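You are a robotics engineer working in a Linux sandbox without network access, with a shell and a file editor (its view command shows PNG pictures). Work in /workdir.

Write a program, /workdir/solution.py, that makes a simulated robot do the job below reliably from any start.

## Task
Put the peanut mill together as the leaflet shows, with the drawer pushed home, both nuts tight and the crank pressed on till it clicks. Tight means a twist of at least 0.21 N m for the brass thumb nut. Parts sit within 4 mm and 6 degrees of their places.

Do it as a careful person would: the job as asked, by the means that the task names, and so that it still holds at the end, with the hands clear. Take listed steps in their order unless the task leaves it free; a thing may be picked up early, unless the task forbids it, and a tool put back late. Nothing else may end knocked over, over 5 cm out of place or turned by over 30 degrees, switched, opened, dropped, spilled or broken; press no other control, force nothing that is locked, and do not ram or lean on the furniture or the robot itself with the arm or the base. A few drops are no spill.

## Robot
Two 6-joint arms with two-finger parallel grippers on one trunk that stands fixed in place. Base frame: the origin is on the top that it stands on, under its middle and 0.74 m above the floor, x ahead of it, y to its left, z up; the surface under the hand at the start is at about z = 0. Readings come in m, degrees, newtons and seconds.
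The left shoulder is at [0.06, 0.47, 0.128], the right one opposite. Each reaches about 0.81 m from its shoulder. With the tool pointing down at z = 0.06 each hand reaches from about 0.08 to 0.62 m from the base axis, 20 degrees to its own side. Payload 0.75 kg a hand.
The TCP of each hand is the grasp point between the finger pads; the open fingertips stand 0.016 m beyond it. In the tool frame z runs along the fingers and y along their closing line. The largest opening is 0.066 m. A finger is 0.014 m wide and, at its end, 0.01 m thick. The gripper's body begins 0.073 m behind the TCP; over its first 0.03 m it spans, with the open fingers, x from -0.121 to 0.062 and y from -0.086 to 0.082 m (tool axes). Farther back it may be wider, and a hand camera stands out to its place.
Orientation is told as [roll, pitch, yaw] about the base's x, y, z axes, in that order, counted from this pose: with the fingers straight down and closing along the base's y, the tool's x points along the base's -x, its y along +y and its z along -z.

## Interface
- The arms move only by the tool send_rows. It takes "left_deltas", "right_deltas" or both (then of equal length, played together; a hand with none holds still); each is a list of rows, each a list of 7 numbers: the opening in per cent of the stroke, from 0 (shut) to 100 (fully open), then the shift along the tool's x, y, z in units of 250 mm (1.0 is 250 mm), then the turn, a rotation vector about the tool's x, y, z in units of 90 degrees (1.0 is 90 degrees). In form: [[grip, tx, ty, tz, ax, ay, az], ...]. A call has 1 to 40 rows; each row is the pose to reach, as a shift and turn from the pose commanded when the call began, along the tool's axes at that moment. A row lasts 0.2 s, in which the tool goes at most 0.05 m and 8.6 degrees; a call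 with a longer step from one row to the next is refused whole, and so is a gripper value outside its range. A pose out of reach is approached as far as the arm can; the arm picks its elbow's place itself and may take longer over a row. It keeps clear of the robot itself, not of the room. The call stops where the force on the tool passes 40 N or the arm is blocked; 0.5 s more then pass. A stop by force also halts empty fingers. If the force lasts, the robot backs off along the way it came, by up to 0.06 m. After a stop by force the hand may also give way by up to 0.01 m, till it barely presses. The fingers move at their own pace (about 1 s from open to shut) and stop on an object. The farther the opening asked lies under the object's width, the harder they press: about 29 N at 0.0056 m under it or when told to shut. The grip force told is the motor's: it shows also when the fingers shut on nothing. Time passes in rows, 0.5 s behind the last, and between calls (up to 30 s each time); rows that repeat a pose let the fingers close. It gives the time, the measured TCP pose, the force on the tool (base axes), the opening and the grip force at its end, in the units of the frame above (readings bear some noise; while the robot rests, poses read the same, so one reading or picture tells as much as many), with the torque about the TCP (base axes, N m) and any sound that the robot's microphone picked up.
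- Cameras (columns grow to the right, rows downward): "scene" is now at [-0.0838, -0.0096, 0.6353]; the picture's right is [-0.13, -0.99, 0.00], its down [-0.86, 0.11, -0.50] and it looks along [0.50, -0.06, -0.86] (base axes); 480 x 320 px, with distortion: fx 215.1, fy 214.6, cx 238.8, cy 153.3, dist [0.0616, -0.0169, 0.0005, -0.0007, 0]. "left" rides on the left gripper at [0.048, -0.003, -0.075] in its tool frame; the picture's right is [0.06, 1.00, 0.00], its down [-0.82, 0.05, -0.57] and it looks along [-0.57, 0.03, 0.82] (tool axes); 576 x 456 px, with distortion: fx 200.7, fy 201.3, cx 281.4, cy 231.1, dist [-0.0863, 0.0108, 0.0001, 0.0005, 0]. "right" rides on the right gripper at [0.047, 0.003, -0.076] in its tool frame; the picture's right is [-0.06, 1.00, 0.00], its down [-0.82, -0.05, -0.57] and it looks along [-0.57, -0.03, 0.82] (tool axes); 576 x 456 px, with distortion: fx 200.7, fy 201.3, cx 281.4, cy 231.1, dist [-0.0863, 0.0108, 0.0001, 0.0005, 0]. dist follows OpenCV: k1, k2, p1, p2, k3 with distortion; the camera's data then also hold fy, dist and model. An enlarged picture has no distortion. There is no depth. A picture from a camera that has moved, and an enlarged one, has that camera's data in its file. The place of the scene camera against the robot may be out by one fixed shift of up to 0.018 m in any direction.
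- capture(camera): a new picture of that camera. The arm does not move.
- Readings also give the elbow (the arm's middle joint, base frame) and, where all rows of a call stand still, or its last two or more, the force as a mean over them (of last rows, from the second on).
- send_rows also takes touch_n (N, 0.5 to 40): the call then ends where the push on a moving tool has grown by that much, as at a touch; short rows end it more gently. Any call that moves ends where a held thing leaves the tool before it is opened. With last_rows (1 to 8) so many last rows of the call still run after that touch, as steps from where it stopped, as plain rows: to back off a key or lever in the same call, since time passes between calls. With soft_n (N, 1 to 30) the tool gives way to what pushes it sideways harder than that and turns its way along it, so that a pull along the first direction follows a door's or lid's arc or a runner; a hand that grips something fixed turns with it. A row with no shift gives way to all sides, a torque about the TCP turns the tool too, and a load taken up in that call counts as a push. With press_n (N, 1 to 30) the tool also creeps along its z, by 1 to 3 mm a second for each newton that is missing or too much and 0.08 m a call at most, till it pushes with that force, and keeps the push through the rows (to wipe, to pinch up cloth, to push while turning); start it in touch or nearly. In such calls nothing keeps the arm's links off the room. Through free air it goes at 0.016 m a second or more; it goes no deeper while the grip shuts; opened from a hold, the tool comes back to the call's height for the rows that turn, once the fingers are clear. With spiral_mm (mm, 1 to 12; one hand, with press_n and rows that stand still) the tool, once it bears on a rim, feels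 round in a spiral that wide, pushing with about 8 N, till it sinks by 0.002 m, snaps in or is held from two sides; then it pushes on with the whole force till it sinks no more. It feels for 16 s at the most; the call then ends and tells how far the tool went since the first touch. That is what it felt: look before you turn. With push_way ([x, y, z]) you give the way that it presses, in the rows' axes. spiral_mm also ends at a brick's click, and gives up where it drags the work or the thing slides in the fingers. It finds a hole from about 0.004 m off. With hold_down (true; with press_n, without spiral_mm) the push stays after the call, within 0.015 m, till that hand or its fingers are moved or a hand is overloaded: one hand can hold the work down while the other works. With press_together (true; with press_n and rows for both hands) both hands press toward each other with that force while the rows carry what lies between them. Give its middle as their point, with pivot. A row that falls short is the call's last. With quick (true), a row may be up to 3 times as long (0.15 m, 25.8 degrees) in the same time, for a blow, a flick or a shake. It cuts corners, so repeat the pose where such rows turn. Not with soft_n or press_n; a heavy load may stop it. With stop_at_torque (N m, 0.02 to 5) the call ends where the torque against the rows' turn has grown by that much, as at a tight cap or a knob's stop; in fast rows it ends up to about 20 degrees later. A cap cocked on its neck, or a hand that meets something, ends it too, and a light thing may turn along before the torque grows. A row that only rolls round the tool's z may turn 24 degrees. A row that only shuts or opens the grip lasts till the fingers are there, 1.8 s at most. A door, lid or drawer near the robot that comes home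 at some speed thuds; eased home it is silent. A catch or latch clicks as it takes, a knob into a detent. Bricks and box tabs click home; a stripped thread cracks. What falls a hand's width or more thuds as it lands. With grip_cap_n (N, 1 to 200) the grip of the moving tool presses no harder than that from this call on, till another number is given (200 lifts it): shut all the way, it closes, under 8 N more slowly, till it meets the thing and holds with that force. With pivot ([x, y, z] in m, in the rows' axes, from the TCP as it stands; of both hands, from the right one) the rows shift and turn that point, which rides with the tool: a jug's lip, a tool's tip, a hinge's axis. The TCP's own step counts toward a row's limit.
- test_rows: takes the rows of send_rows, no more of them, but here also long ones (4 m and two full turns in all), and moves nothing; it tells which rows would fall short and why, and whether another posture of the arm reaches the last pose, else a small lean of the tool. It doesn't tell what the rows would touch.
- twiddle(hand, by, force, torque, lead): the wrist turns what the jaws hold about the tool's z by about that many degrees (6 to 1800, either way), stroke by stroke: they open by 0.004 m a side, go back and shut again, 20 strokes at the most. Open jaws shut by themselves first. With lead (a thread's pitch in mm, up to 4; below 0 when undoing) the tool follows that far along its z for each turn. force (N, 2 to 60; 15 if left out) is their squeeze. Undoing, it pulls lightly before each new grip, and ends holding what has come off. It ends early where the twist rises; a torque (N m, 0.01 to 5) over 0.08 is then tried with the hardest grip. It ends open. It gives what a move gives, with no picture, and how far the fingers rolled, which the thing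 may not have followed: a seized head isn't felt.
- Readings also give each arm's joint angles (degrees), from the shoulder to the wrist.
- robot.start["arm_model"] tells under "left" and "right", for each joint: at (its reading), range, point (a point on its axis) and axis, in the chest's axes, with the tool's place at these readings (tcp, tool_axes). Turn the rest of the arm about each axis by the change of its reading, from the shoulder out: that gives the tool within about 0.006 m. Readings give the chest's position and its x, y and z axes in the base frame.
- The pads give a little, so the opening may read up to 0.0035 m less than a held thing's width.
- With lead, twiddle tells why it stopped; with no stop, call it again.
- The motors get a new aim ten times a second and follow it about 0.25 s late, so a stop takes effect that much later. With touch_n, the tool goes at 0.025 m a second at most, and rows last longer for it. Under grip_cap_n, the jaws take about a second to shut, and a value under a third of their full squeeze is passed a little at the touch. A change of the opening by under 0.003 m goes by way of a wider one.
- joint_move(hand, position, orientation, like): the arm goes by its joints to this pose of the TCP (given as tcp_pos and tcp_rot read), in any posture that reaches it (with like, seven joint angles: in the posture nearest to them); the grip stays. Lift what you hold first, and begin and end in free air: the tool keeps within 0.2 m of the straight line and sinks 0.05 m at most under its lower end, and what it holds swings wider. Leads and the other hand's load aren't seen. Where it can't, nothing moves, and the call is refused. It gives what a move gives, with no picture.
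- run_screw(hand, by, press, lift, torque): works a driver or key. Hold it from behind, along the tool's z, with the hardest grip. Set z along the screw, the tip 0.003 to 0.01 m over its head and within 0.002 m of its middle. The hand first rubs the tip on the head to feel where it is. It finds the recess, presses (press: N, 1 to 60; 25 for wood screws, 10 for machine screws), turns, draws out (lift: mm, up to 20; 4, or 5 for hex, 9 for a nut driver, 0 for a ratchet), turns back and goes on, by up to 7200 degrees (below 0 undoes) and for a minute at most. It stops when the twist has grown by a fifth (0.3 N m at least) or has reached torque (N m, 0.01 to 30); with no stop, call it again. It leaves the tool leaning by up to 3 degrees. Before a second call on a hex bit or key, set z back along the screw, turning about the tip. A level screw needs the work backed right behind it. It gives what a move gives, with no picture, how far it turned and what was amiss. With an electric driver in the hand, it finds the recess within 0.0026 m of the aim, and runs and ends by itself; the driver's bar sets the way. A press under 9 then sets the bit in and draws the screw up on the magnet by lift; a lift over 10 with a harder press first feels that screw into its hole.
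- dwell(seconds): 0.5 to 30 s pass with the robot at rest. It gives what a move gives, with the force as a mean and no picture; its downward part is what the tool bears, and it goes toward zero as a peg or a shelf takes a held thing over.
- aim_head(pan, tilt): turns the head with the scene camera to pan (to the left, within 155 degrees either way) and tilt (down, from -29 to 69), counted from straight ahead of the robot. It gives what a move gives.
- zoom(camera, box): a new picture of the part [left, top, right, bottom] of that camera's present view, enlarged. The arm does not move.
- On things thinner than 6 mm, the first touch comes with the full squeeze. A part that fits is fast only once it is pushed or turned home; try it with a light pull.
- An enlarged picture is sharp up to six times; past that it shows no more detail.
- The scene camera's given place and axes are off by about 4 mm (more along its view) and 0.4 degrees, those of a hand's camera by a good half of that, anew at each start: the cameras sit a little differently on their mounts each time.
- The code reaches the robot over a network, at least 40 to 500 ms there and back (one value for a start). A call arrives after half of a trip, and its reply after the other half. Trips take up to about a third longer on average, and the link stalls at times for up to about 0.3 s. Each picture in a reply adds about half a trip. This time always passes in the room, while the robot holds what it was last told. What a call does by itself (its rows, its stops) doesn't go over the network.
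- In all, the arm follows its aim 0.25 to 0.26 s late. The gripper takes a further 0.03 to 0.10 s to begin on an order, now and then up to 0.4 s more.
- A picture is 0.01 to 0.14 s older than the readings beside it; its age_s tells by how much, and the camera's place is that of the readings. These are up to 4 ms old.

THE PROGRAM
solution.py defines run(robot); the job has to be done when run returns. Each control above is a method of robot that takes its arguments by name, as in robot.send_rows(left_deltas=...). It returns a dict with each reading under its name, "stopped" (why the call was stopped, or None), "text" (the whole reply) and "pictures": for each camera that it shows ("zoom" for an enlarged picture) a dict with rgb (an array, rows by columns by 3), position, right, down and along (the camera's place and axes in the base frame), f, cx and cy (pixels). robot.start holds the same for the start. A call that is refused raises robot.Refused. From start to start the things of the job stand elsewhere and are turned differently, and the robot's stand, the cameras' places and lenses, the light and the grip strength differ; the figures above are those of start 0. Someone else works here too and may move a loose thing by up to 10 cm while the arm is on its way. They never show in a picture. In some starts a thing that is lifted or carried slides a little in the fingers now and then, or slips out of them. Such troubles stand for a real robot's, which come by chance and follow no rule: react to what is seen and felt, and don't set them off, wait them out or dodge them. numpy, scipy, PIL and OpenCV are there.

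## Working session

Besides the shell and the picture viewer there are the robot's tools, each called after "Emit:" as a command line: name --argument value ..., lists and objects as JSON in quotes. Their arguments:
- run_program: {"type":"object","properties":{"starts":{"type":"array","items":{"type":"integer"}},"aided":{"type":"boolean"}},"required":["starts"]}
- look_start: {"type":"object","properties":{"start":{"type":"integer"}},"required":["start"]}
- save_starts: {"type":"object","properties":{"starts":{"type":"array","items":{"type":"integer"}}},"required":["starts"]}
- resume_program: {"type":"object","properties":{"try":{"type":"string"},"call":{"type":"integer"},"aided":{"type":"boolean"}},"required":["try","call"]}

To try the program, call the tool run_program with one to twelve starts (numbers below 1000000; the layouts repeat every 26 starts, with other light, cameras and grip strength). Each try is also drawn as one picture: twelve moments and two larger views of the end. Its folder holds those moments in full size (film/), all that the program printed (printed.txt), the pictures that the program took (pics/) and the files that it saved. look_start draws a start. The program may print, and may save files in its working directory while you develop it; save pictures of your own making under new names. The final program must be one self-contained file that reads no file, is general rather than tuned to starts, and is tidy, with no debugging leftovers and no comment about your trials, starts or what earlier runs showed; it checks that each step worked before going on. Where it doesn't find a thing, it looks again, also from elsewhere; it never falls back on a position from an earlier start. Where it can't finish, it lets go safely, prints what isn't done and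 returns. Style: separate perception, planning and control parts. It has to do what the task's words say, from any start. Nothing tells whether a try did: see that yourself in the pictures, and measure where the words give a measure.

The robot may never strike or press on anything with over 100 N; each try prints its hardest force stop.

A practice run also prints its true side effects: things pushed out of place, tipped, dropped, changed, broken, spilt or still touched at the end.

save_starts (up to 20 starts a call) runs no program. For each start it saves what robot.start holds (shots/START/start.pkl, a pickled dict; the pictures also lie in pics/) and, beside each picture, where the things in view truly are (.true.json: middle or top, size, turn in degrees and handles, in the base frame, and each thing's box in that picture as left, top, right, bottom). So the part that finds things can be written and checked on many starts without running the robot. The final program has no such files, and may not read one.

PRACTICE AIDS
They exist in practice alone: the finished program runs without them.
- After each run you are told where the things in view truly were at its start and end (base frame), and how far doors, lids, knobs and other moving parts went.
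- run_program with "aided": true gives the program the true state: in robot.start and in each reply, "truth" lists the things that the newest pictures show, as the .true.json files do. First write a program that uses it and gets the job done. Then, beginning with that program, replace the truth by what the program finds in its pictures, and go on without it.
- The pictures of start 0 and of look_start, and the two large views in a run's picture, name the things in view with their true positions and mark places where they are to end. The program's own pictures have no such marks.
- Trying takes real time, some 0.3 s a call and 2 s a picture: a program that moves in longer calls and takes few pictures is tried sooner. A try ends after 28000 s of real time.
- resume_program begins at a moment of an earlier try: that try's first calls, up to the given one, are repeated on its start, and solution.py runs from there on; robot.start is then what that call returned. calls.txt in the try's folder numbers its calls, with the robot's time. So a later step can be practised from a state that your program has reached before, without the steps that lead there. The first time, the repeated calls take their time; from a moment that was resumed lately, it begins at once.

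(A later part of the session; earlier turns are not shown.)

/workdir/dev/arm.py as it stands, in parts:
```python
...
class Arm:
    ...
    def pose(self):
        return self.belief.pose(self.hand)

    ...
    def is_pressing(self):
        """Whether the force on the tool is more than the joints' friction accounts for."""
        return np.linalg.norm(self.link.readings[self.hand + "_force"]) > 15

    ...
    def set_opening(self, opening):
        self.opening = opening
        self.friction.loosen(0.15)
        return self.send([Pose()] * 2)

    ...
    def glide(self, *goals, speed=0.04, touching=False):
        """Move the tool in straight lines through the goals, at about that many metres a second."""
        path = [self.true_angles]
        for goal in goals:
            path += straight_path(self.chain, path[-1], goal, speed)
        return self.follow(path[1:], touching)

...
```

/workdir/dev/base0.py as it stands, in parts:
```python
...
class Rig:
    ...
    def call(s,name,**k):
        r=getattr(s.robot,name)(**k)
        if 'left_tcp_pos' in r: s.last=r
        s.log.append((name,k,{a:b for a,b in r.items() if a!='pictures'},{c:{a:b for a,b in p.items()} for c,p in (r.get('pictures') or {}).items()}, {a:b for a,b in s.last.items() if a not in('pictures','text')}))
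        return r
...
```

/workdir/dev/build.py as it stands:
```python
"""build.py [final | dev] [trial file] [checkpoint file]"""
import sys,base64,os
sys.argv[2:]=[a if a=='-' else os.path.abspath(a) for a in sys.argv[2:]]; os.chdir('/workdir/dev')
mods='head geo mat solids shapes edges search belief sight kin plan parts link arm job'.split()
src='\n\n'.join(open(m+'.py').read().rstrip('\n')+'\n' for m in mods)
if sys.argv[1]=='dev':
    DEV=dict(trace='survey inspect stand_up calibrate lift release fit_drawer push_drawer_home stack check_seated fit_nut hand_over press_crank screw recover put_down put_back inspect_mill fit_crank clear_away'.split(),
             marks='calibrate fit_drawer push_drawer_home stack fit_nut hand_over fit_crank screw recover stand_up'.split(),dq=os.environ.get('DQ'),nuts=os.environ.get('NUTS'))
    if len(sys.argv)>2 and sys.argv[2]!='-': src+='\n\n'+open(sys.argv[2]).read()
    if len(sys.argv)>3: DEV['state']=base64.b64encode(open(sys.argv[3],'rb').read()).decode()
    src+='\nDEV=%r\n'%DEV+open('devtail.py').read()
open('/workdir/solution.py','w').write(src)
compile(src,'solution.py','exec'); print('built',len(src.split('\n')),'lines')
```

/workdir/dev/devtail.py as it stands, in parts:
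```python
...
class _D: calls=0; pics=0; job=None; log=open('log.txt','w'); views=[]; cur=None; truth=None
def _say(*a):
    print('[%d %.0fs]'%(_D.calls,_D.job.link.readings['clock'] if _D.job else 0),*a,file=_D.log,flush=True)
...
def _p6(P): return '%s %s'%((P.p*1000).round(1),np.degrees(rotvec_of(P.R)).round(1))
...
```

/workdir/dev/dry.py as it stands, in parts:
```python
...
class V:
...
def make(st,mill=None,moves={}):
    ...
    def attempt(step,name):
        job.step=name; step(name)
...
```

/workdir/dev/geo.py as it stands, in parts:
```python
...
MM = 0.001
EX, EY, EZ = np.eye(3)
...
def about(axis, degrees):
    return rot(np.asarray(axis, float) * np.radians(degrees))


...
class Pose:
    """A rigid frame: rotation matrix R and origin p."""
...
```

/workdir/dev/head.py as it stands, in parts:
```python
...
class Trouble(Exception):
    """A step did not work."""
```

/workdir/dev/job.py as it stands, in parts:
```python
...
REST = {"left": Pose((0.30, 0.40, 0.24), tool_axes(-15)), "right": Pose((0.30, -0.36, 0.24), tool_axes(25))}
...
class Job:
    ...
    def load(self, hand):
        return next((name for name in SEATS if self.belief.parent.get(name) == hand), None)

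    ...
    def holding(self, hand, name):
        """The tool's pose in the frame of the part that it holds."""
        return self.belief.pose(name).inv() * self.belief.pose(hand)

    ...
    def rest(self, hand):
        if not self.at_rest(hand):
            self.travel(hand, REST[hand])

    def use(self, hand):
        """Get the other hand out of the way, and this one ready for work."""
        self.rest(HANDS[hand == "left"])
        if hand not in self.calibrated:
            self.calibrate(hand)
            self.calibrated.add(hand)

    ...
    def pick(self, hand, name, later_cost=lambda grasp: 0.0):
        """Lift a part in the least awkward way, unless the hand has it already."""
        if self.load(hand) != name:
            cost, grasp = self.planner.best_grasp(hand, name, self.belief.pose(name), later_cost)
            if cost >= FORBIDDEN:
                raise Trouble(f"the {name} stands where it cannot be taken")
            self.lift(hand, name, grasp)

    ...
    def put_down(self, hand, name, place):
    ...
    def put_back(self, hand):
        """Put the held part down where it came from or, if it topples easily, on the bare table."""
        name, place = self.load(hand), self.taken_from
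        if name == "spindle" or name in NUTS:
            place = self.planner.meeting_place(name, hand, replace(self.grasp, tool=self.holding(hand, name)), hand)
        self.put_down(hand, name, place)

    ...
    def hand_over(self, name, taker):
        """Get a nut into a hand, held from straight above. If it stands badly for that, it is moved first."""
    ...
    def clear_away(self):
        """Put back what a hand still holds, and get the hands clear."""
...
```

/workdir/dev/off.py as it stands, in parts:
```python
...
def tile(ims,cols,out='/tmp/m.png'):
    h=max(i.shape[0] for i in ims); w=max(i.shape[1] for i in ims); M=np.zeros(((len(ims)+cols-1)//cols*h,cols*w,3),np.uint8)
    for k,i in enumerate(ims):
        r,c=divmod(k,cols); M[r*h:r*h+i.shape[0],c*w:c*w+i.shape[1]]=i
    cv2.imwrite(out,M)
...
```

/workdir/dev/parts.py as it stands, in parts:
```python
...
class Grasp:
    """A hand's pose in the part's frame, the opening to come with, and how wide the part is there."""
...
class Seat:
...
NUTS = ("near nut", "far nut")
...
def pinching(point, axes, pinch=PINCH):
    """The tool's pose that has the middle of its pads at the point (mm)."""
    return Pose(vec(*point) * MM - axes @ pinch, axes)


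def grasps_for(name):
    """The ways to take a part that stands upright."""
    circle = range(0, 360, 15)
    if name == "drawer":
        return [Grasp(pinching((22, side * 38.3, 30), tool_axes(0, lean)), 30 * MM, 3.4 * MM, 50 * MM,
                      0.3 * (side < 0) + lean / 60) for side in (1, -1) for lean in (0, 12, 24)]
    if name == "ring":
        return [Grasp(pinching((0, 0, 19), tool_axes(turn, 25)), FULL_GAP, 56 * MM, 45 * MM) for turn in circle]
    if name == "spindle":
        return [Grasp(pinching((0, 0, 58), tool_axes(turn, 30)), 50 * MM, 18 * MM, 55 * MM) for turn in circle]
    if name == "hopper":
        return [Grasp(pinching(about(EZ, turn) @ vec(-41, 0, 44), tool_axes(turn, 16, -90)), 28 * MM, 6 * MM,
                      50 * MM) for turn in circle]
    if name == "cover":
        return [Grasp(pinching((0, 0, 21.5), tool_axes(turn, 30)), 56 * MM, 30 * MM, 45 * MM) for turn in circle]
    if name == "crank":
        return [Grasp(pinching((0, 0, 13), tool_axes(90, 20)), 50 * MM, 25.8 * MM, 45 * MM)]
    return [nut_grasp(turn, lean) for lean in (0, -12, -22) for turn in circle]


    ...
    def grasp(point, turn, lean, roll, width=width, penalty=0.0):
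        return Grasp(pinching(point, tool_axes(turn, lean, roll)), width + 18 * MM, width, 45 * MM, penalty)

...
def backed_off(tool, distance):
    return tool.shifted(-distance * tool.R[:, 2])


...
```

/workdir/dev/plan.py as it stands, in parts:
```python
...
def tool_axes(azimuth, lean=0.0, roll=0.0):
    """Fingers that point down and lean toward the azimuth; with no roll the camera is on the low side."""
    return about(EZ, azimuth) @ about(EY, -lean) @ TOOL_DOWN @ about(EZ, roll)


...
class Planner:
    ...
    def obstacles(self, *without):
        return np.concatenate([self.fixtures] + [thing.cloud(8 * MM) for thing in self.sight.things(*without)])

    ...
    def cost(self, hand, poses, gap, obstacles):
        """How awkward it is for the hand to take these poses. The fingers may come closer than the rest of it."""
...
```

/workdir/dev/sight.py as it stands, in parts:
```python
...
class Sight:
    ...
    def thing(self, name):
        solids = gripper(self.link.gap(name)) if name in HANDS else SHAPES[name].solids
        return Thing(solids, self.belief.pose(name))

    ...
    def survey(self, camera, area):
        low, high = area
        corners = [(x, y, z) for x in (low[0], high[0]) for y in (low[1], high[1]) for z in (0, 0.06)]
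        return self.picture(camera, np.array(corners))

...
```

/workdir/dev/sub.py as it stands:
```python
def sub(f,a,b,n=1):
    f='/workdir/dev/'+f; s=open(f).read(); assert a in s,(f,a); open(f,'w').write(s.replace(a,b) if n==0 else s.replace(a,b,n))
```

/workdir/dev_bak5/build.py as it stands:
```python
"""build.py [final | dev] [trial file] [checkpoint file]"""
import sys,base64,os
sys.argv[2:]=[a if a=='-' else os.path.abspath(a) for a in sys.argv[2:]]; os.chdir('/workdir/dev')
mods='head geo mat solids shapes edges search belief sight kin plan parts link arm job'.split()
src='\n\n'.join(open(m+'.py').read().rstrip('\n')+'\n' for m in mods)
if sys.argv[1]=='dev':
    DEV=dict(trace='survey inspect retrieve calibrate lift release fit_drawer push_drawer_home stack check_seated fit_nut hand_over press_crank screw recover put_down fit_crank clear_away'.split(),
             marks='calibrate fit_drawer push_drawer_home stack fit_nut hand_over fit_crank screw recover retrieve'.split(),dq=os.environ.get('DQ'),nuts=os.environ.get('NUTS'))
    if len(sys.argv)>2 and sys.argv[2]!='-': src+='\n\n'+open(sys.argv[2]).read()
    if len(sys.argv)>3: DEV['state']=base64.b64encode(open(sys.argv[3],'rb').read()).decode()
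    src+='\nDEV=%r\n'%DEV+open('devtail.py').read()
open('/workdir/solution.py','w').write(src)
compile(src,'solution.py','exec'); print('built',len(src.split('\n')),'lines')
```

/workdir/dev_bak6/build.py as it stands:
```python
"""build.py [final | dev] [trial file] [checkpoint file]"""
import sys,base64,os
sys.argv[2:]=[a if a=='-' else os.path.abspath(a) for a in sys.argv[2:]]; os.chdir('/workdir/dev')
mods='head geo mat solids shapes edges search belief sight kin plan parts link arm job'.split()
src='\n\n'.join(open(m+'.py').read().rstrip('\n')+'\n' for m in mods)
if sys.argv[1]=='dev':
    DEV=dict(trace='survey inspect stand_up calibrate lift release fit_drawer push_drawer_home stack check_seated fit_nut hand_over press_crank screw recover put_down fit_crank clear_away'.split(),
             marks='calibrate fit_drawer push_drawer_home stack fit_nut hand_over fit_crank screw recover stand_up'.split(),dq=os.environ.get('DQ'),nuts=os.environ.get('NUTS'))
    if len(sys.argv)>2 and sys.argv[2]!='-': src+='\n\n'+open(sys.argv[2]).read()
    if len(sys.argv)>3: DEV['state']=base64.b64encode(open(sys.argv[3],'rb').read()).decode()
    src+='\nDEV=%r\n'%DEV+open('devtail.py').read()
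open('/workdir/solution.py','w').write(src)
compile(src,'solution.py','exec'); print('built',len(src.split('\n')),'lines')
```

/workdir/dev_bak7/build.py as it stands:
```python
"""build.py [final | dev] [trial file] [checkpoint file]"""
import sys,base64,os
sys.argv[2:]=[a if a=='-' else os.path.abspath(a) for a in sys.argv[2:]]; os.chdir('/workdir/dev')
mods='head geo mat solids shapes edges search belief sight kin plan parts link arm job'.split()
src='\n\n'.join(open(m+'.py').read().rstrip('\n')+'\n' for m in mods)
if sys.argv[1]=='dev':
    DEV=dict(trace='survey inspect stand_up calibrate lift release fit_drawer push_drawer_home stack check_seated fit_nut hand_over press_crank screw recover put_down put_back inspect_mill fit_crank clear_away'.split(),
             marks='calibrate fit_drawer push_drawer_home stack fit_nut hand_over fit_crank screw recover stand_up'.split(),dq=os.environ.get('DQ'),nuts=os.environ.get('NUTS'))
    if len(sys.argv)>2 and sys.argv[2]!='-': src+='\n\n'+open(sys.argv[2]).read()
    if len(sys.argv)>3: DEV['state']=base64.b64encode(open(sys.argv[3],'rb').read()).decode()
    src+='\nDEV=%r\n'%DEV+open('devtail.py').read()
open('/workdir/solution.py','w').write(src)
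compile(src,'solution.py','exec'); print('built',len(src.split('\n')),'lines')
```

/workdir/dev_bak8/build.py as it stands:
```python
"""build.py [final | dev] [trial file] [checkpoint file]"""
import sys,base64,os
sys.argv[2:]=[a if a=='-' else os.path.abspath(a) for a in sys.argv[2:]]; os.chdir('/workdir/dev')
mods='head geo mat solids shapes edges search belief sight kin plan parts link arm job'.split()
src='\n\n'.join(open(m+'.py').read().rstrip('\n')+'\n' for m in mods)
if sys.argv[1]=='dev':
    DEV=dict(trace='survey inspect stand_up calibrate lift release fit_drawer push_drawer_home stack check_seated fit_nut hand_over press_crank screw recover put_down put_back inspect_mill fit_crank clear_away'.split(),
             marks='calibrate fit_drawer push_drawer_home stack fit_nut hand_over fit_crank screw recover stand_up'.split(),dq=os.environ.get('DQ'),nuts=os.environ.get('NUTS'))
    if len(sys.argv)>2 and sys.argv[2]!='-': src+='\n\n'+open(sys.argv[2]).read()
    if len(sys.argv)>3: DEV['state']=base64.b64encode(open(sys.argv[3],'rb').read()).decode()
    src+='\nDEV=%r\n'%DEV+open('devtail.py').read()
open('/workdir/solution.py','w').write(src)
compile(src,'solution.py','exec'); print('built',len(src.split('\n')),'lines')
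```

```bash
cd /workdir/dev; export OMP_NUM_THREADS=1 OPENBLAS_NUM_THREADS=1; python3 - <<'E'
from sub import sub
sub('arm.py','"_force"]) > 15','"_force"]) > 12')
sub('parts.py','''        return [Grasp(pinching((0, 0, 13), tool_axes(90, 20)), 50 * MM, 25.8 * MM, 45 * MM)]
''','''        return [Grasp(pinching((0, 0, 13), tool_axes(90 + turn, 20 + lean)), 50 * MM, 25.8 * MM, 45 * MM,
                      abs(turn) / 15 + abs(lean) / 10) for turn in (0, -30, 30) for lean in (0, -10, 10)]
''')
E
cat > trial_rounds.py <<'E'
def trial(robot):
    global grasps_for
    job=Job(robot); job.survey('drawer'); seed=int(abs(job.belief.pose('body').p[0])*1e7); r=np.random.default_rng(seed)
    def tr(name):
        job.link.call('capture',camera='scene'); return [((np.array(t['centre'])*1000).round().tolist(),t['yaw'],t['tilt']) for t in _D.truth if (name.split()[-1] in t['name'].split()[-1])]
    travel=Job.travel; left={}; sides=[1,-1] if r.random()<.5 else [-1,1]
    def dropping(job,hand,goal):
        name=job.load(hand); import sys
        if name is None or not left.get(name) or any(f.name in('stand_up','put_back') for f in _tb.extract_stack()): return travel(job,hand,goal)
        left[name]-=1
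        arm=job.arms[hand]; P=job.belief.pose(name)
        for _ in range(60):
            if name=='crank':
                tilt=about(EZ,r.uniform(-35,35))@about(P.R[:,1],sides[left[name]%2]*r.uniform(50,60)); at=np.r_[job.homes[name][:2]+r.uniform(-.015,.015,2),.045]
            else: tilt=about(about(EZ,r.uniform(0,360))@EX,r.uniform(45,60)); at=np.r_[P.p[:2],.04]
            to=Pose(at,tilt@P.R)*job.holding(hand,name)
            if job.planner.cost(hand,[to],.05,job.planner.obstacles(hand,name))<1.5: travel(job,hand,to); break
        else: _say('DROP no tilt')
        arm.set_opening(job.grasp.opening); arm.glide(backed_off(arm.pose,.04),speed=.1); arm.set_opening(0.0)
        _say('DROP',name,'from',(at*1000).round()); raise Trouble('injected drop')
    Job.travel=dropping
    locate=Job.locate
    def located(job,name,*a):
        t=_time.time()
        try: locate(job,name,*a); _say('DROP believed',name,(job.sight.thing(name).middle*1000).round(),round(job.belief.pose(name).lean),'%.0fs'%(_time.time()-t))
        finally: _say('DROP true',tr(name))
    Job.locate=located
    stand=Job.stand_up
    def stood(job,name): _say('DROP fallen',name,(job.sight.thing(name).middle*1000).round(),round(job.belief.pose(name).lean),tr(name)); stand(job,name)
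    Job.stand_up=stood
    def finish(job,name,step):
        job.attempt(step,name); job.done.append(name); job.link.sounds=''
    globals()['TRIES']=4
    try:
        if MODE(job)=='crank':
            for name in ('ring','spindle','hopper','cover'): finish(job,name,job.stack)
            left['crank']=2; pick=Job.pick
            def picking(job,hand,name,later=lambda g:0.):
                pick(job,hand,name,lambda g:later(g)+(0 if left['crank'] else -1.2*g.penalty)); _say('DROP grasp',job.grasp.penalty,_p6(job.grasp.tool))
            Job.pick=picking
            finish(job,'crank',job.fit_crank); print('crank done')
        else:
            def get(name):
                hand='left' if name=='near nut' else 'right'
                job.hand_over(name,hand); _say('DROP held',name,tr(name)); job.put_down(hand,name,Pose((.3,.2 if hand=='left' else -.09,0))); job.rest(hand)
            def get2(name):
                job.use('left'); job.pick('left',name); job.travel('left',REST['left']); job.put_back('left')
            for name in NUTS:
                left[name]=2; job.attempt(get,name) if name=='far nut' else job.attempt(lambda n:(job.use('left'),job.pick('left',n),job.travel('left',REST['left']),get(n)),name); print(name,'done')
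    finally: job.clear_away()
MODE=lambda job:'crank' if job.belief.pose('body').yaw>YAW else 'nut'
E
cat > /tmp/y.py <<'E'
import sys; sys.path.insert(0,"/workdir/dev")
from dry import *
for s in range(13): b=make(s).belief; print(s,round(b.pose('body').yaw),(b.pose('crank').p*1000).round(),(b.pose('near nut').p*1000).round())
E
python3 /tmp/y.py
```

```text
0 0 [  64. -251.    4.] [138. 319.   4.]
1 13 [  65. -240.    4.] [ 95. 313.   4.]
2 -9 [  60. -252.    4.] [ 31. 335.   4.]
3 -5 [  60. -252.    4.] [ 12. 324.   4.]
4 -3 [  71. -245.    4.] [124. 338.   4.]
5 8 [  73. -243.    4.] [ 54. 306.   4.]
6 -9 [  48. -245.    4.] [143. 335.   4.]
7 -10 [  60. -252.    4.] [148. 329.   4.]
8 -6 [  84. -244.    4.] [ 10. 330.   4.]
9 -13 [  60. -252.    4.] [107. 330.   4.]
10 -15 [  49. -241.    4.] [ 45. 312.   4.]
11 1 [  61. -248.    4.] [130. 353.   4.]
12 -10 [  57. -242.    4.] [ 56. 328.   4.]
```

```bash
cd /workdir; (cat dev/trial_rounds.py; echo "YAW=-4") > /tmp/t.py; python3 dev/build.py dev /tmp/t.py
```

```text
built 2421 lines
```

Emit:
run_program --starts '[63,64]' --aided true

```text
start 63: the program ran to its end; ended at 1100 s after 293 calls; force stops 0; side effects: none; picture: runs/048_start63/film.png
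truly, at the start (base frame, m): peanut mill body middle [0.227, 0.034, 0.063], turned -89.0 degrees; mill drawer middle [0.241, 0.302, 0.027], turned -99.0 degrees; grinding ring middle [0.057, -0.166, 0.015], turned -93.0 degrees; grinding spindle middle [0.148, -0.32, 0.063], turned -93.0 degrees; mill hopper middle [0.252, -0.235, 0.032], turned -93.0 degrees; hopper cover middle [0.154, -0.201, 0.017], turned -93.0 degrees; brass thumb nut middle [0.13, 0.353, 0.013], turned -99.0 degrees; brass thumb nut middle [0.12, 0.289, 0.013], turned -99.0 degrees; mill crank middle [0.059, -0.283, 0.031], turned -93.0 degrees; peanut mill leaflet middle [0.516, 0.011, 0.133], turned -86.0 degrees; mill parts tray middle [0.152, -0.241, 0.017], turned -93.0 degrees; large pastry sheet middle [0.444, -0.42, 0.016]; drawer tray middle [0.209, 0.307, 0.007], turned -99.0 degrees; blue pastry board middle [0.48, -0.42, 0.008], turned -90.0 degrees
truly, at the end (base frame, m): peanut mill body middle [0.227, 0.034, 0.063], turned -89.0 degrees; mill drawer middle [0.241, 0.302, 0.027], turned -99.0 degrees; grinding ring middle [0.237, 0.035, 0.085], turned -145.0 degrees; grinding spindle middle [0.238, 0.035, 0.135], turned 39.0 degrees; mill hopper middle [0.237, 0.035, 0.124], turned -89.0 degrees; hopper cover middle [0.238, 0.035, 0.158], turned -21.0 degrees; brass thumb nut middle [0.13, 0.353, 0.013], turned -99.0 degrees; brass thumb nut middle [0.12, 0.289, 0.013], turned -99.0 degrees; mill crank middle [0.078, -0.271, 0.017], turned -50.0 degrees; drawer tray middle [0.209, 0.307, 0.007], turned -99.0 degrees; large pastry sheet middle [0.444, -0.42, 0.016]; finished pastry roll middle [0.464, 0.44, 0.014], turned -87.0 degrees; mill parts tray middle [0.152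, -0.241, 0.017], turned -93.0 degrees; blue pastry board middle [0.48, -0.42, 0.008], turned -90.0 degrees; small brown tray middle [0.495, 0.44, 0.011], turned -90.0 degrees; finished pastry roll middle [0.522, 0.44, 0.014], turned -94.0 degrees
n),'%.0fs'%(_time.time()-t))
         ~~~~~~^^^^^^^^^^^^^
  File "solution.py", line 2172, in locate
    raise Trouble(f"the {name} is not to be seen")
<run_path>.Trouble: the crank is not to be seen

start 64: the program ran to its end; ended at 2145 s after 547 calls; force stops 0; side effects: none; picture: runs/048_start64/film.png
truly, at the start (base frame, m): peanut mill body middle [0.219, 0.062, 0.063], turned -100.0 degrees; mill drawer middle [0.177, 0.317, 0.027], turned -80.0 degrees; grinding ring middle [0.044, -0.16, 0.015], turned -86.0 degrees; grinding spindle middle [0.151, -0.303, 0.063], turned -86.0 degrees; mill hopper middle [0.245, -0.207, 0.032], turned -86.0 degrees; hopper cover middle [0.143, -0.184, 0.017], turned -86.0 degrees; brass thumb nut middle [0.056, 0.328, 0.013], turned -80.0 degrees; brass thumb nut middle [0.068, 0.265, 0.013], turned -80.0 degrees; mill crank middle [0.059, -0.277, 0.031], turned -86.0 degrees; peanut mill leaflet middle [0.508, -0.039, 0.133], turned -95.0 degrees; mill parts tray middle [0.146, -0.224, 0.017], turned -86.0 degrees; finished pastry roll middle [0.465, 0.44, 0.014], turned -87.0 degrees; small brown tray middle [0.495, 0.44, 0.011], turned -90.0 degrees; finished pastry roll middle [0.523, 0.44, 0.014], turned -94.0 degrees; drawer tray middle [0.146, 0.311, 0.007], turned -80.0 degrees; large pastry sheet middle [0.444, -0.42, 0.016]
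truly, at the end (base frame, m): peanut mill body middle [0.219, 0.062, 0.063], turned -100.0 degrees; mill drawer middle [0.176, 0.323, 0.027], turned -84.0 degrees; grinding ring middle [0.044, -0.16, 0.015], turned -86.0 degrees; grinding spindle middle [0.151, -0.303, 0.063], turned -86.0 degrees; mill hopper middle [0.245, -0.207, 0.032], turned -86.0 degrees; hopper cover middle [0.143, -0.184, 0.017], turned -86.0 degrees; brass thumb nut middle [0.304, 0.199, 0.009], turned -41.0 degrees; brass thumb nut middle [0.094, -0.044, 0.014], turned 15.0 degrees; mill crank middle [0.059, -0.277, 0.031], turned -86.0 degrees; large pastry sheet middle [0.444, -0.42, 0.016]; finished pastry roll middle [0.465, 0.44, 0.014], turned -87.0 degrees; drawer tray middle [0.145, 0.318, 0.007], turned -84.0 degrees; blue pastry board middle [0.48, -0.42, 0.008], turned -90.0 degrees; small brown tray middle [0.495, 0.44, 0.011], turned -90.0 degrees; mill parts tray middle [0.146, -0.224, 0.017], turned -86.0 degrees; finished pastry roll middle [0.523, 0.44, 0.014], turned -94.0 degrees
near nut done
%(_time.time()-t))
         ~~~~~~^^^^^^^^^^^^^
  File "solution.py", line 2177, in locate
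    raise Trouble(f"the {name} does not stay upright")
<run_path>.Trouble: the far nut does not stay upright
```

```bash
cd /workdir; for s in 63 64; do echo == $s; grep -a '!!! trouble in \(lift\|put_down\|recover\)\|DROP\|apart\|righting\|out of reach\|Error\|stopped in\|real time' runs/048_start$s/log.txt | sed 's/  */ /g' | cut -c1-170; done
```

```text
== 63
[15 67s] send_rows {} stopped in row 7 (right hand): the held thing left the tool; the commanded pose is now the measured one 
[15 67s] !!! trouble in lift : the right arm was stopped: stopped in row 7 (right hand): the held thing left the tool; the commanded pose is now the measured one
[15 67s] !!! trouble in stack : the right arm was stopped: stopped in row 7 (right hand): the held thing left the tool; the commanded pose is now the measured one
[26 106s] apart ring [ 61. -165. 14.] 0.87/0 0.86/0 0.86/0 0.86/0 0.86/0 0.62/25 0.52/25 0.48/25 0.48/18
[26 106s] DROP believed ring [ 62. -164. 16.] 0 58s
[27 106s] DROP true [([58.0, -166.0, 15.0], -95.0, 0)]
[133 361s] DROP grasp 0.0 [-0. -0.7 22.3] [-116.4 116.4 20.5]
[138 371s] DROP crank from [ 52. -245. 45.]
[161 482s] apart crank [196. -82. 19.] 0.59/114 0.53/66 0.50/62 0.45/104 0.44/4 0.42/94 0.36/5 0.33/98 0.18/92 0.14/87
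[164 505s] apart crank [142. 41. 19.] 0.46/97 0.06/67
[167 514s] apart crank [ 82. -272. 33.] 0.55/15 0.52/4
[170 522s] apart crank [ 126. -388. 19.] 0.58/78 0.45/78
[179 576s] apart crank [-38. 419. 19.] 0.38/117
[182 585s] apart crank [118. 412. 19.] 0.65/14 0.43/102 0.21/0 0.20/2 0.18/73
[185 597s] apart crank [ 70. 394. 19.] 0.55/93 0.44/115 0.42/92 0.35/85 0.33/85 0.29/89 0.25/104 0.23/84 0.14/83 0.11/83
[188 612s] apart crank [ 18. 388. 19.] 0.22/71
[188 612s] DROP believed crank [311. -14. 31.] 0 427s
[189 612s] DROP true [([78.0, -271.0, 17.0], -50.0, 155)]
[194 630s] !!! trouble in lift : the crank is not where it was
[214 714s] apart crank [241. 0. 205.] 0.26/1 0.26/1 0.25/1
[218 754s] apart crank [192. -82. 19.] 0.54/66 0.49/114 0.47/105 0.42/98 0.24/88 0.20/81 0.19/90 0.17/85
[221 771s] apart crank [138. 47. 19.] 0.46/98
[224 778s] apart crank [ 79. -268. 30.] 0.51/4 0.48/16 0.44/9
[227 790s] apart crank [ 126. -388. 19.] 0.47/79
[233 829s] apart crank [118. 412. 19.] 0.40/4 0.35/94 0.34/8 0.26/84 0.19/2
[236 842s] apart crank [ 48. 397. 19.] 0.52/85 0.47/103 0.33/58 0.29/86 0.26/87 0.25/86 0.24/75 0.23/100 0.23/84 0.21/85 0.15/86
[239 857s] apart crank [ 76. 377. 19.] 0.30/34 0.26/85 0.11/85
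[242 868s] apart crank [-38. 419. 19.] 0.36/117
[243 868s] DROP true [([78.0, -271.0, 17.0], -50.0, 155)]
[243 868s] !!! trouble in recover : the crank is not to be seen
[262 953s] apart crank [241. 0. 205.] 0.24/0 0.24/1 0.22/0
[266 993s] apart crank [138. 47. 19.] 0.46/98 0.45/98
[269 1000s] apart crank [178. -64. 19.] 0.12/62
[272 1006s] apart crank [ 78. -268. 30.] 0.48/10 0.44/16 0.37/4
[275 1016s] apart crank [ 126. -388. 19.] 0.46/78
[281 1055s] apart crank [136. 398. 19.] 0.45/11 0.42/101 0.32/7 0.23/4 0.22/86 0.19/92
[284 1068s] apart crank [ 66. 394. 19.] 0.57/82 0.50/87 0.42/115 0.36/85 0.29/86 0.14/84 0.10/85 0.07/85 0.04/87 0.02/106
[287 1083s] apart crank [-38. 419. 19.] 0.29/114
[290 1090s] apart crank [ 24. 388. 19.] 0.21/72 0.09/73
[291 1090s] DROP true [([78.0, -271.0, 17.0], -50.0, 155)]
[291 1090s] !!! trouble in recover : the crank is not to be seen
[293 1100s] real time 1835
== 64
[20 75s] DROP near nut from [ 54. 329. 40.]
[31 123s] apart near nut [ 56. 328. 12.] 0.32/90 0.31/83 0.31/3 0.30/87 0.26/179 0.24/90 0.24/95 0.24/85 0.23/94 0.23/92 0.22/94 0.22/98 0.20/87 0.18/92 0.18/97 0.17/94
[34 142s] DROP believed near nut [ 56. 327. 13.] 0 80s
[35 142s] DROP true [([58.0, 327.0, 13.0], -36.0, 0), ([68.0, 265.0, 13.0], -80.0, 0)]
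[43 168s] DROP no tilt
[46 175s] DROP near nut from [ 56. 326. 40.]
[57 212s] apart near nut [ 57. 326. 13.] 0.36/1 0.32/177 0.26/85 0.24/91 0.23/89 0.23/94 0.22/92 0.21/91 0.21/88 0.21/90 0.21/91 0.21/89 0.21/95 0.20/97 0.18/90 0.13/89
[60 233s] DROP believed near nut [ 57. 326. 13.] 0 76s
[61 233s] DROP true [([59.0, 326.0, 13.0], -39.0, 0), ([68.0, 265.0, 13.0], -80.0, 0)]
[72 270s] DROP held near nut [([305.0, 399.0, 226.0], 35.0, 1), ([68.0, 265.0, 13.0], -80.0, 0)]
[97 338s] DROP far nut from [ 67. 263. 40.]
[97 338s] !!! trouble in put_down : injected drop
[117 383s] apart far nut [215. -22. 109.] 0.18/0 0.09/0
[121 408s] apart far nut [ 90. 250. 18.] 0.81/93 0.50/86 0.44/178 0.44/86 0.44/95 0.42/2 0.42/87 0.40/81 0.36/89 0.34/86 0.34/88 0.34/88 0.33/94 0.30/90 0.29/84 0.24/89
[122 408s] DROP fallen far nut [ 90. 250. 19.] 93 [([304.0, 199.0, 9.0], -41.0, 0), ([92.0, 250.0, 18.0], 93.0, 90)]
[123 408s] righting left [ 99. -8. 144. -26. 50. 119.] [ 80. 18. 110. 20. 38. -52.] [99.2 38.1 14.6] [ 92.2 55.2 -87.2]
[158 574s] apart far nut [94. 28. 18.] 0.89/88 0.52/3 0.51/91 0.50/87 0.48/91 0.48/90 0.46/173 0.45/92 0.43/88 0.40/92
[159 574s] DROP fallen far nut [95. 29. 16.] 89 [([99.0, 31.0, 14.0], -28.0, 90)]
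[160 574s] righting left [ 85. 24. 96. 1. 58. -124.] [ 85. 37. 75. 1. 70. 116.] [100.1 -39.7 13.4] [-90.3 50.6 92.6]
[197 743s] apart far nut [ 94. -28. 18.] 0.90/91 0.49/88 0.49/175 0.47/2 0.47/88 0.45/87 0.45/95 0.43/86 0.41/87 0.41/93 0.41/90 0.35/90 0.35/88 0.31/91 0.30/90 0.27/91
[198 743s] DROP fallen far nut [ 95. -29. 15.] 91 [([99.0, -30.0, 14.0], -149.0, 90)]
[199 743s] righting left [ 86. 35. 78. -1. 66. 118.] [85. 31. 86. 1. 63. 36.] [92.1 -7.9 14. ] [-33.1 86.9 32.5]
[230 887s] apart far nut [103. 2. 18.] 0.78/91 0.49/90 0.47/2 0.43/92
[231 887s] DROP fallen far nut [103. 1. 15.] 91 [([103.0, 0.0, 14.0], 132.0, 90)]
[232 887s] righting left [85. 31. 86. 1. 64. 37.] [86. 23. 99. -0. 57. 99.] [92.9 33.5 13.8] [-79.3 63. 78.3]
[251 955s] DROP true [([304.0, 199.0, 9.0], -41.0, 0), ([96.0, 46.0, 14.0], -167.0, 90)]
[251 955s] !!! trouble in recover : the far nut does not stay upright
[265 1012s] apart far nut [94. 44. 18.] 0.89/92 0.55/90 0.54/91 0.53/89 0.50/176 0.50/87 0.48/82 0.47/2 0.46/92 0.43/92 0.43/93 0.43/94 0.40/91 0.39/94 0.34/94 0.29/93
[266 1012s] DROP fallen far nut [93. 46. 14.] 91 [([96.0, 46.0, 14.0], -167.0, 90)]
[267 1012s] righting left [ 85. 22. 100. -0. 56. 97.] [86. 39. 71. 2. 70. 17.] [ 81.2 -49.1 14.1] [-17.3 90.3 17.3]
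[300 1153s] apart far nut [214. -21. 109.] 0.17/0 0.11/0
[304 1187s] apart far nut [ 94. -46. 18.] 0.59/90 0.47/89 0.40/88 0.39/90 0.39/86 0.38/89 0.38/175 0.37/91 0.37/91 0.36/85 0.34/1 0.33/85 0.30/84 0.25/90 0.24/89 0.21/95
[305 1187s] DROP fallen far nut [ 93. -45. 17.] 90 [([94.0, -46.0, 14.0], 112.0, 90)]
[306 1187s] righting right [ 79. 13. 118. 28. 30. -56.] [ 85. 12. 121. 9. 22. -16.] [ 79.5 -46.2 13.6] [-2.3 89.8 2.3]
[336 1319s] apart far nut [ 90. -44. 18.] 0.61/90 0.43/89 0.40/91 0.39/91 0.39/92 0.37/94 0.36/91 0.35/90 0.33/2 0.31/91 0.29/87 0.28/177 0.28/91 0.28/91 0.25/86 0.24/91
[337 1319s] DROP fallen far nut [ 92. -43. 17.] 90 [([94.0, -43.0, 14.0], 92.0, 90)]
[338 1319s] righting right [ 84. 12. 120. 9. 23. -16.] [ 84. 12. 121. 9. 22. -15.] [ 80.9 -45.5 13.6] [-1.9 90. 1.8]
[367 1446s] apart far nut [ 90. -44. 18.] 0.58/90 0.49/89 0.38/90 0.37/95 0.35/92 0.35/86 0.34/92 0.32/88 0.32/91 0.32/2 0.28/91 0.28/97 0.27/89 0.27/100 0.27/175 0.24/87
[368 1446s] DROP fallen far nut [ 91. -43. 16.] 90 [([93.0, -42.0, 14.0], 91.0, 90)]
[369 1446s] righting right [ 85. 12. 120. 7. 23. -13.] [ 79. 14. 118. 28. 29. -54.] [ 86.6 -48.4 13.6] [-16.8 88.8 16.8]
[391 1530s] DROP true [([304.0, 199.0, 9.0], -41.0, 0), ([97.0, -43.0, 14.0], 112.0, 90)]
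[391 1530s] !!! trouble in recover : the far nut does not stay upright
[407 1568s] apart far nut [214. -21. 109.] 0.18/0 0.09/0
[411 1598s] apart far nut [ 94. -40. 18.] 0.58/90 0.43/89 0.42/91 0.36/88 0.36/175 0.35/91 0.32/87 0.31/93 0.31/87 0.30/0 0.30/82 0.27/92 0.27/88 0.25/89 0.21/89 0.19/89
[412 1598s] DROP fallen far nut [ 96. -41. 17.] 90 [([97.0, -43.0, 14.0], 112.0, 90)]
[413 1598s] righting left [ 86. 38. 72. -0. 70. -71.] [ 86. 39. 71. -0. 70. -71.] [ 90.6 -49.8 13.6] [-18.1 88.4 18.2]
[446 1710s] apart far nut [214. -21. 109.] 0.18/0 0.10/0
[450 1739s] apart far nut [103. -44. 18.] 0.57/89 0.45/89 0.41/84 0.40/93 0.39/92 0.38/90 0.36/86 0.36/175 0.35/91 0.35/84 0.33/91 0.30/87 0.28/1 0.27/92 0.25/90 0.21/96
[451 1739s] DROP fallen far nut [103. -43. 16.] 89 [([104.0, -44.0, 14.0], 113.0, 90)]
[452 1739s] righting left [ 85. 39. 71. -0. 70. -71.] [86. 23. 99. 0. 58. 70.] [100.4 42.7 13.5] [-118.1 16.6 119.2]
[478 1875s] apart far nut [94. 46. 18.] 0.77/90 0.49/90 0.46/88 0.45/91 0.42/95 0.41/85 0.38/175 0.38/86 0.36/1 0.35/95 0.34/91 0.32/95 0.32/86 0.30/89 0.28/90 0.23/94
[479 1875s] DROP fallen far nut [94. 48. 17.] 90 [([98.0, 47.0, 14.0], -106.0, 90)]
[480 1875s] righting right [86. 39. 69. -0. 71. 11.] [ 86. 23. 99. 0. 58. 111.] [ 85.3 -53.7 13.7] [-50.6 79.5 50.4]
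[518 2013s] apart far nut [214. -21. 109.] 0.19/0 0.10/0
[522 2041s] apart far nut [ 90. -46. 18.] 0.83/91 0.60/90 0.57/174 0.51/84 0.49/88 0.48/88 0.48/3 0.47/87 0.45/92 0.40/94 0.39/91 0.37/89 0.36/91
[523 2041s] DROP fallen far nut [ 93. -46. 15.] 91 [([94.0, -46.0, 14.0], 154.0, 90)]
[524 2041s] righting right [ 85. 23. 98. 1. 60. 110.] [ 86. 22. 100. 1. 56. -109.] [ 87.9 -34.6 14. ] [ 58.7 77.1 -57.7]
[547 2144s] DROP true [([304.0, 199.0, 9.0], -41.0, 0), ([94.0, -44.0, 14.0], 15.0, 90)]
[547 2144s] !!! trouble in recover : the far nut does not stay upright
[547 2144s] real time 2825
```

```bash
cd /workdir; export OMP_NUM_THREADS=1 OPENBLAS_NUM_THREADS=1; cat /tmp/s2.py; cat > /tmp/a.py <<'E'
import sys; sys.path.insert(0,"/workdir/dev")
from off import *
ims=[]
for run,c in (('048_start64',31),('048_start64',57),('048_start64',121),('048_start64',304),('048_start63',167),('048_start63',182)):
    job,v=load(run,c); ims.append(v.rgb[:,:,::-1].copy())
tile(ims,3)
E
python3 /tmp/a.py;  ./lg 048_start63 186 195 220 | grep -av "body OK\|checkpoint"; ./lg 048_start63 139 158 220 | grep -a "see\|---"
```

```text
import sys; sys.path.insert(0,"/workdir/dev"); from dry import *
from multiprocessing import Pool
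import io,contextlib
ORDER=list(SEATS)
def f(seed):
    name=sys.argv[1]; r=np.random.default_rng(seed); job=make(int(r.integers(13))); b=job.belief
    for h in HANDS: b.angles[h]=job.link.chains[h].natural(REST[h])
    job.calibrated=set(HANDS); home=job.sight.thing(name).middle
    for n in ORDER[:ORDER.index(name)]:
        job.homes[n]=b.pose(n).p; b.put(n,b.pose('body')*SEATS[n].place,spread(1,1,1),'body'); job.done.append(n)
    job.homes[name]=b.pose(name).p
    while True:
        R=about(EZ,r.uniform(0,360) if name!='crank' else r.normal(0,35))@about(EY,{'crank':r.choice([-81,81]),'spindle':94}.get(name,r.choice([90,90,90,180])))
        xy=home[:2]+r.normal(0,.035,2)+(vec(.03,.03) if name=='spindle' else 0); P=resting(SHAPES[name].solids,R).pose.shifted(np.r_[xy,.004]); c=Thing(SHAPES[name].solids,P).cloud(.01)
        O=job.planner.obstacles(name); 
        if np.linalg.norm(c[:,None]-O[None],axis=2).min()>.006: break
    b.put(name,P,spread(1,1,1)); t=time.time()
    try:
        vac=[job.homes[p] for p in ('ring','cover') if p in job.done]
        hand,g,place=job.planner.way_to_right(name,vac); obs=job.planner.obstacles(name,*HANDS)
        s='%s%s take %.1f place %.1f at %s yaw %.0f lean %.0f/%.0f'%(hand,' SHIFT'*(g.penalty>0),job.planner.grasp_cost(hand,g,P,obs),job.planner.grasp_cost(hand,g,place,obs),(place.p*1000).round(),place.yaw,180-(P*g.tool).lean,180-(place*g.tool).lean)
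        job.step=name; job.planner.way_to_right=lambda *a:(hand,g,place); job.stand_up(name); s+=' '+str(report(job))
    except Trouble as e: s=str(e)
    return '%d %s %.0f: %s %.0fs'%(seed,(xy*1000).round(),bearing((0,0),R[:,2]),s,time.time()-t)
with Pool(2) as p:
    for s in p.imap(f,range(int(sys.argv[2]))): print(s,flush=True)
[186 611s] move l 154.4 to [89 231 208] err [-0.1 0.1 -0.5] [0.3 -1.2 0.3] F [0 4 -3] gap 65.9
[187 612s] move l 17.5 to [89 231 190] err [0.6 -0.5 -0.5] [-0.2 -0.1 0] F [-1 -2 2] gap 65.9
[188 612s] apart crank [18 388 19] 0.22/71
[188 612s] DROP believed crank [311 -14 31] 0 427s
[189 612s] DROP true [([78.0, -271.0, 17.0], -50.0, 155)]
[190 619s] move l 278.2 to [300 400 258] err [1.1 1.4 -0.7] [-1.8 0.5 -0.4] F [-3 1 -3] gap 65.9
[191 621s] move l 17.4 to [300 400 240] err [0 0.3 -0] [0.2 0 0.1] F [4 0 3] gap 65.9
[191 621s] --- press_crank ['right', 'crank']
[191 621s] --- lift ['right', 'crank']
[192 627s] move r 374.4 to [323 6 159] err [-5 2.5 -2.8] [-0.6 0 0.2] F [-5 -6 -2] gap 50.1
[193 630s] move r 87.4 to [323 6 69] err [2.6 0.6 23.6] [2 0 -0.2] F [-1 -6 25] gap 51.3
[194 630s] see right crank FAIL 0.36/165 0.29/163 moved [0 0 -0] [0 0 0] in mill [77 -17.1 3.8] [-0.1 0.1 -11.9]
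[194 630s] !!! trouble in lift : the crank is not where it was
[194 630s] !!! trouble in press_crank : the crank is not where it was
[194 630s] !!! trouble in fit_crank : the crank is not where it was
[195 630s] truth {'name': 'mill crank', 'centre': [0.078, -0.271, 0.017], 'yaw': -50.0, 'tilt': 155, 'foot_top_z': [-0.028, 0.063]}
[143 379s] --- survey ['crank']
[145 379s] see scene body OK 0.89/604 moved [0 0 0] [0 0 -0]
[145 379s] see scene drawer OK 0.76/357 moved [0.2 0.1 -0.3] [0 0 -0] in mill [-22.7 274.5 2.4] [-0.1 0 -10.4]
[145 379s] see scene near nut OK 0.93/53 moved [0 0 -0] [0 0 -0] in mill [-100.6 321 3.4] [-0.1 0.1 -1.6]
[145 379s] see scene far nut OK 0.92/53 moved [0 0 -0] [0 0 -0] in mill [-112.3 257.4 3.5] [-0.1 0.1 -1.6]
[155 433s] see right crank FAIL 0.57/18 moved [0 0 -0] [0 0 0] in mill [76.1 -16.8 3.8] [-0.1 0.1 -11.8]
[157 447s] --- inspect ['crank']
```

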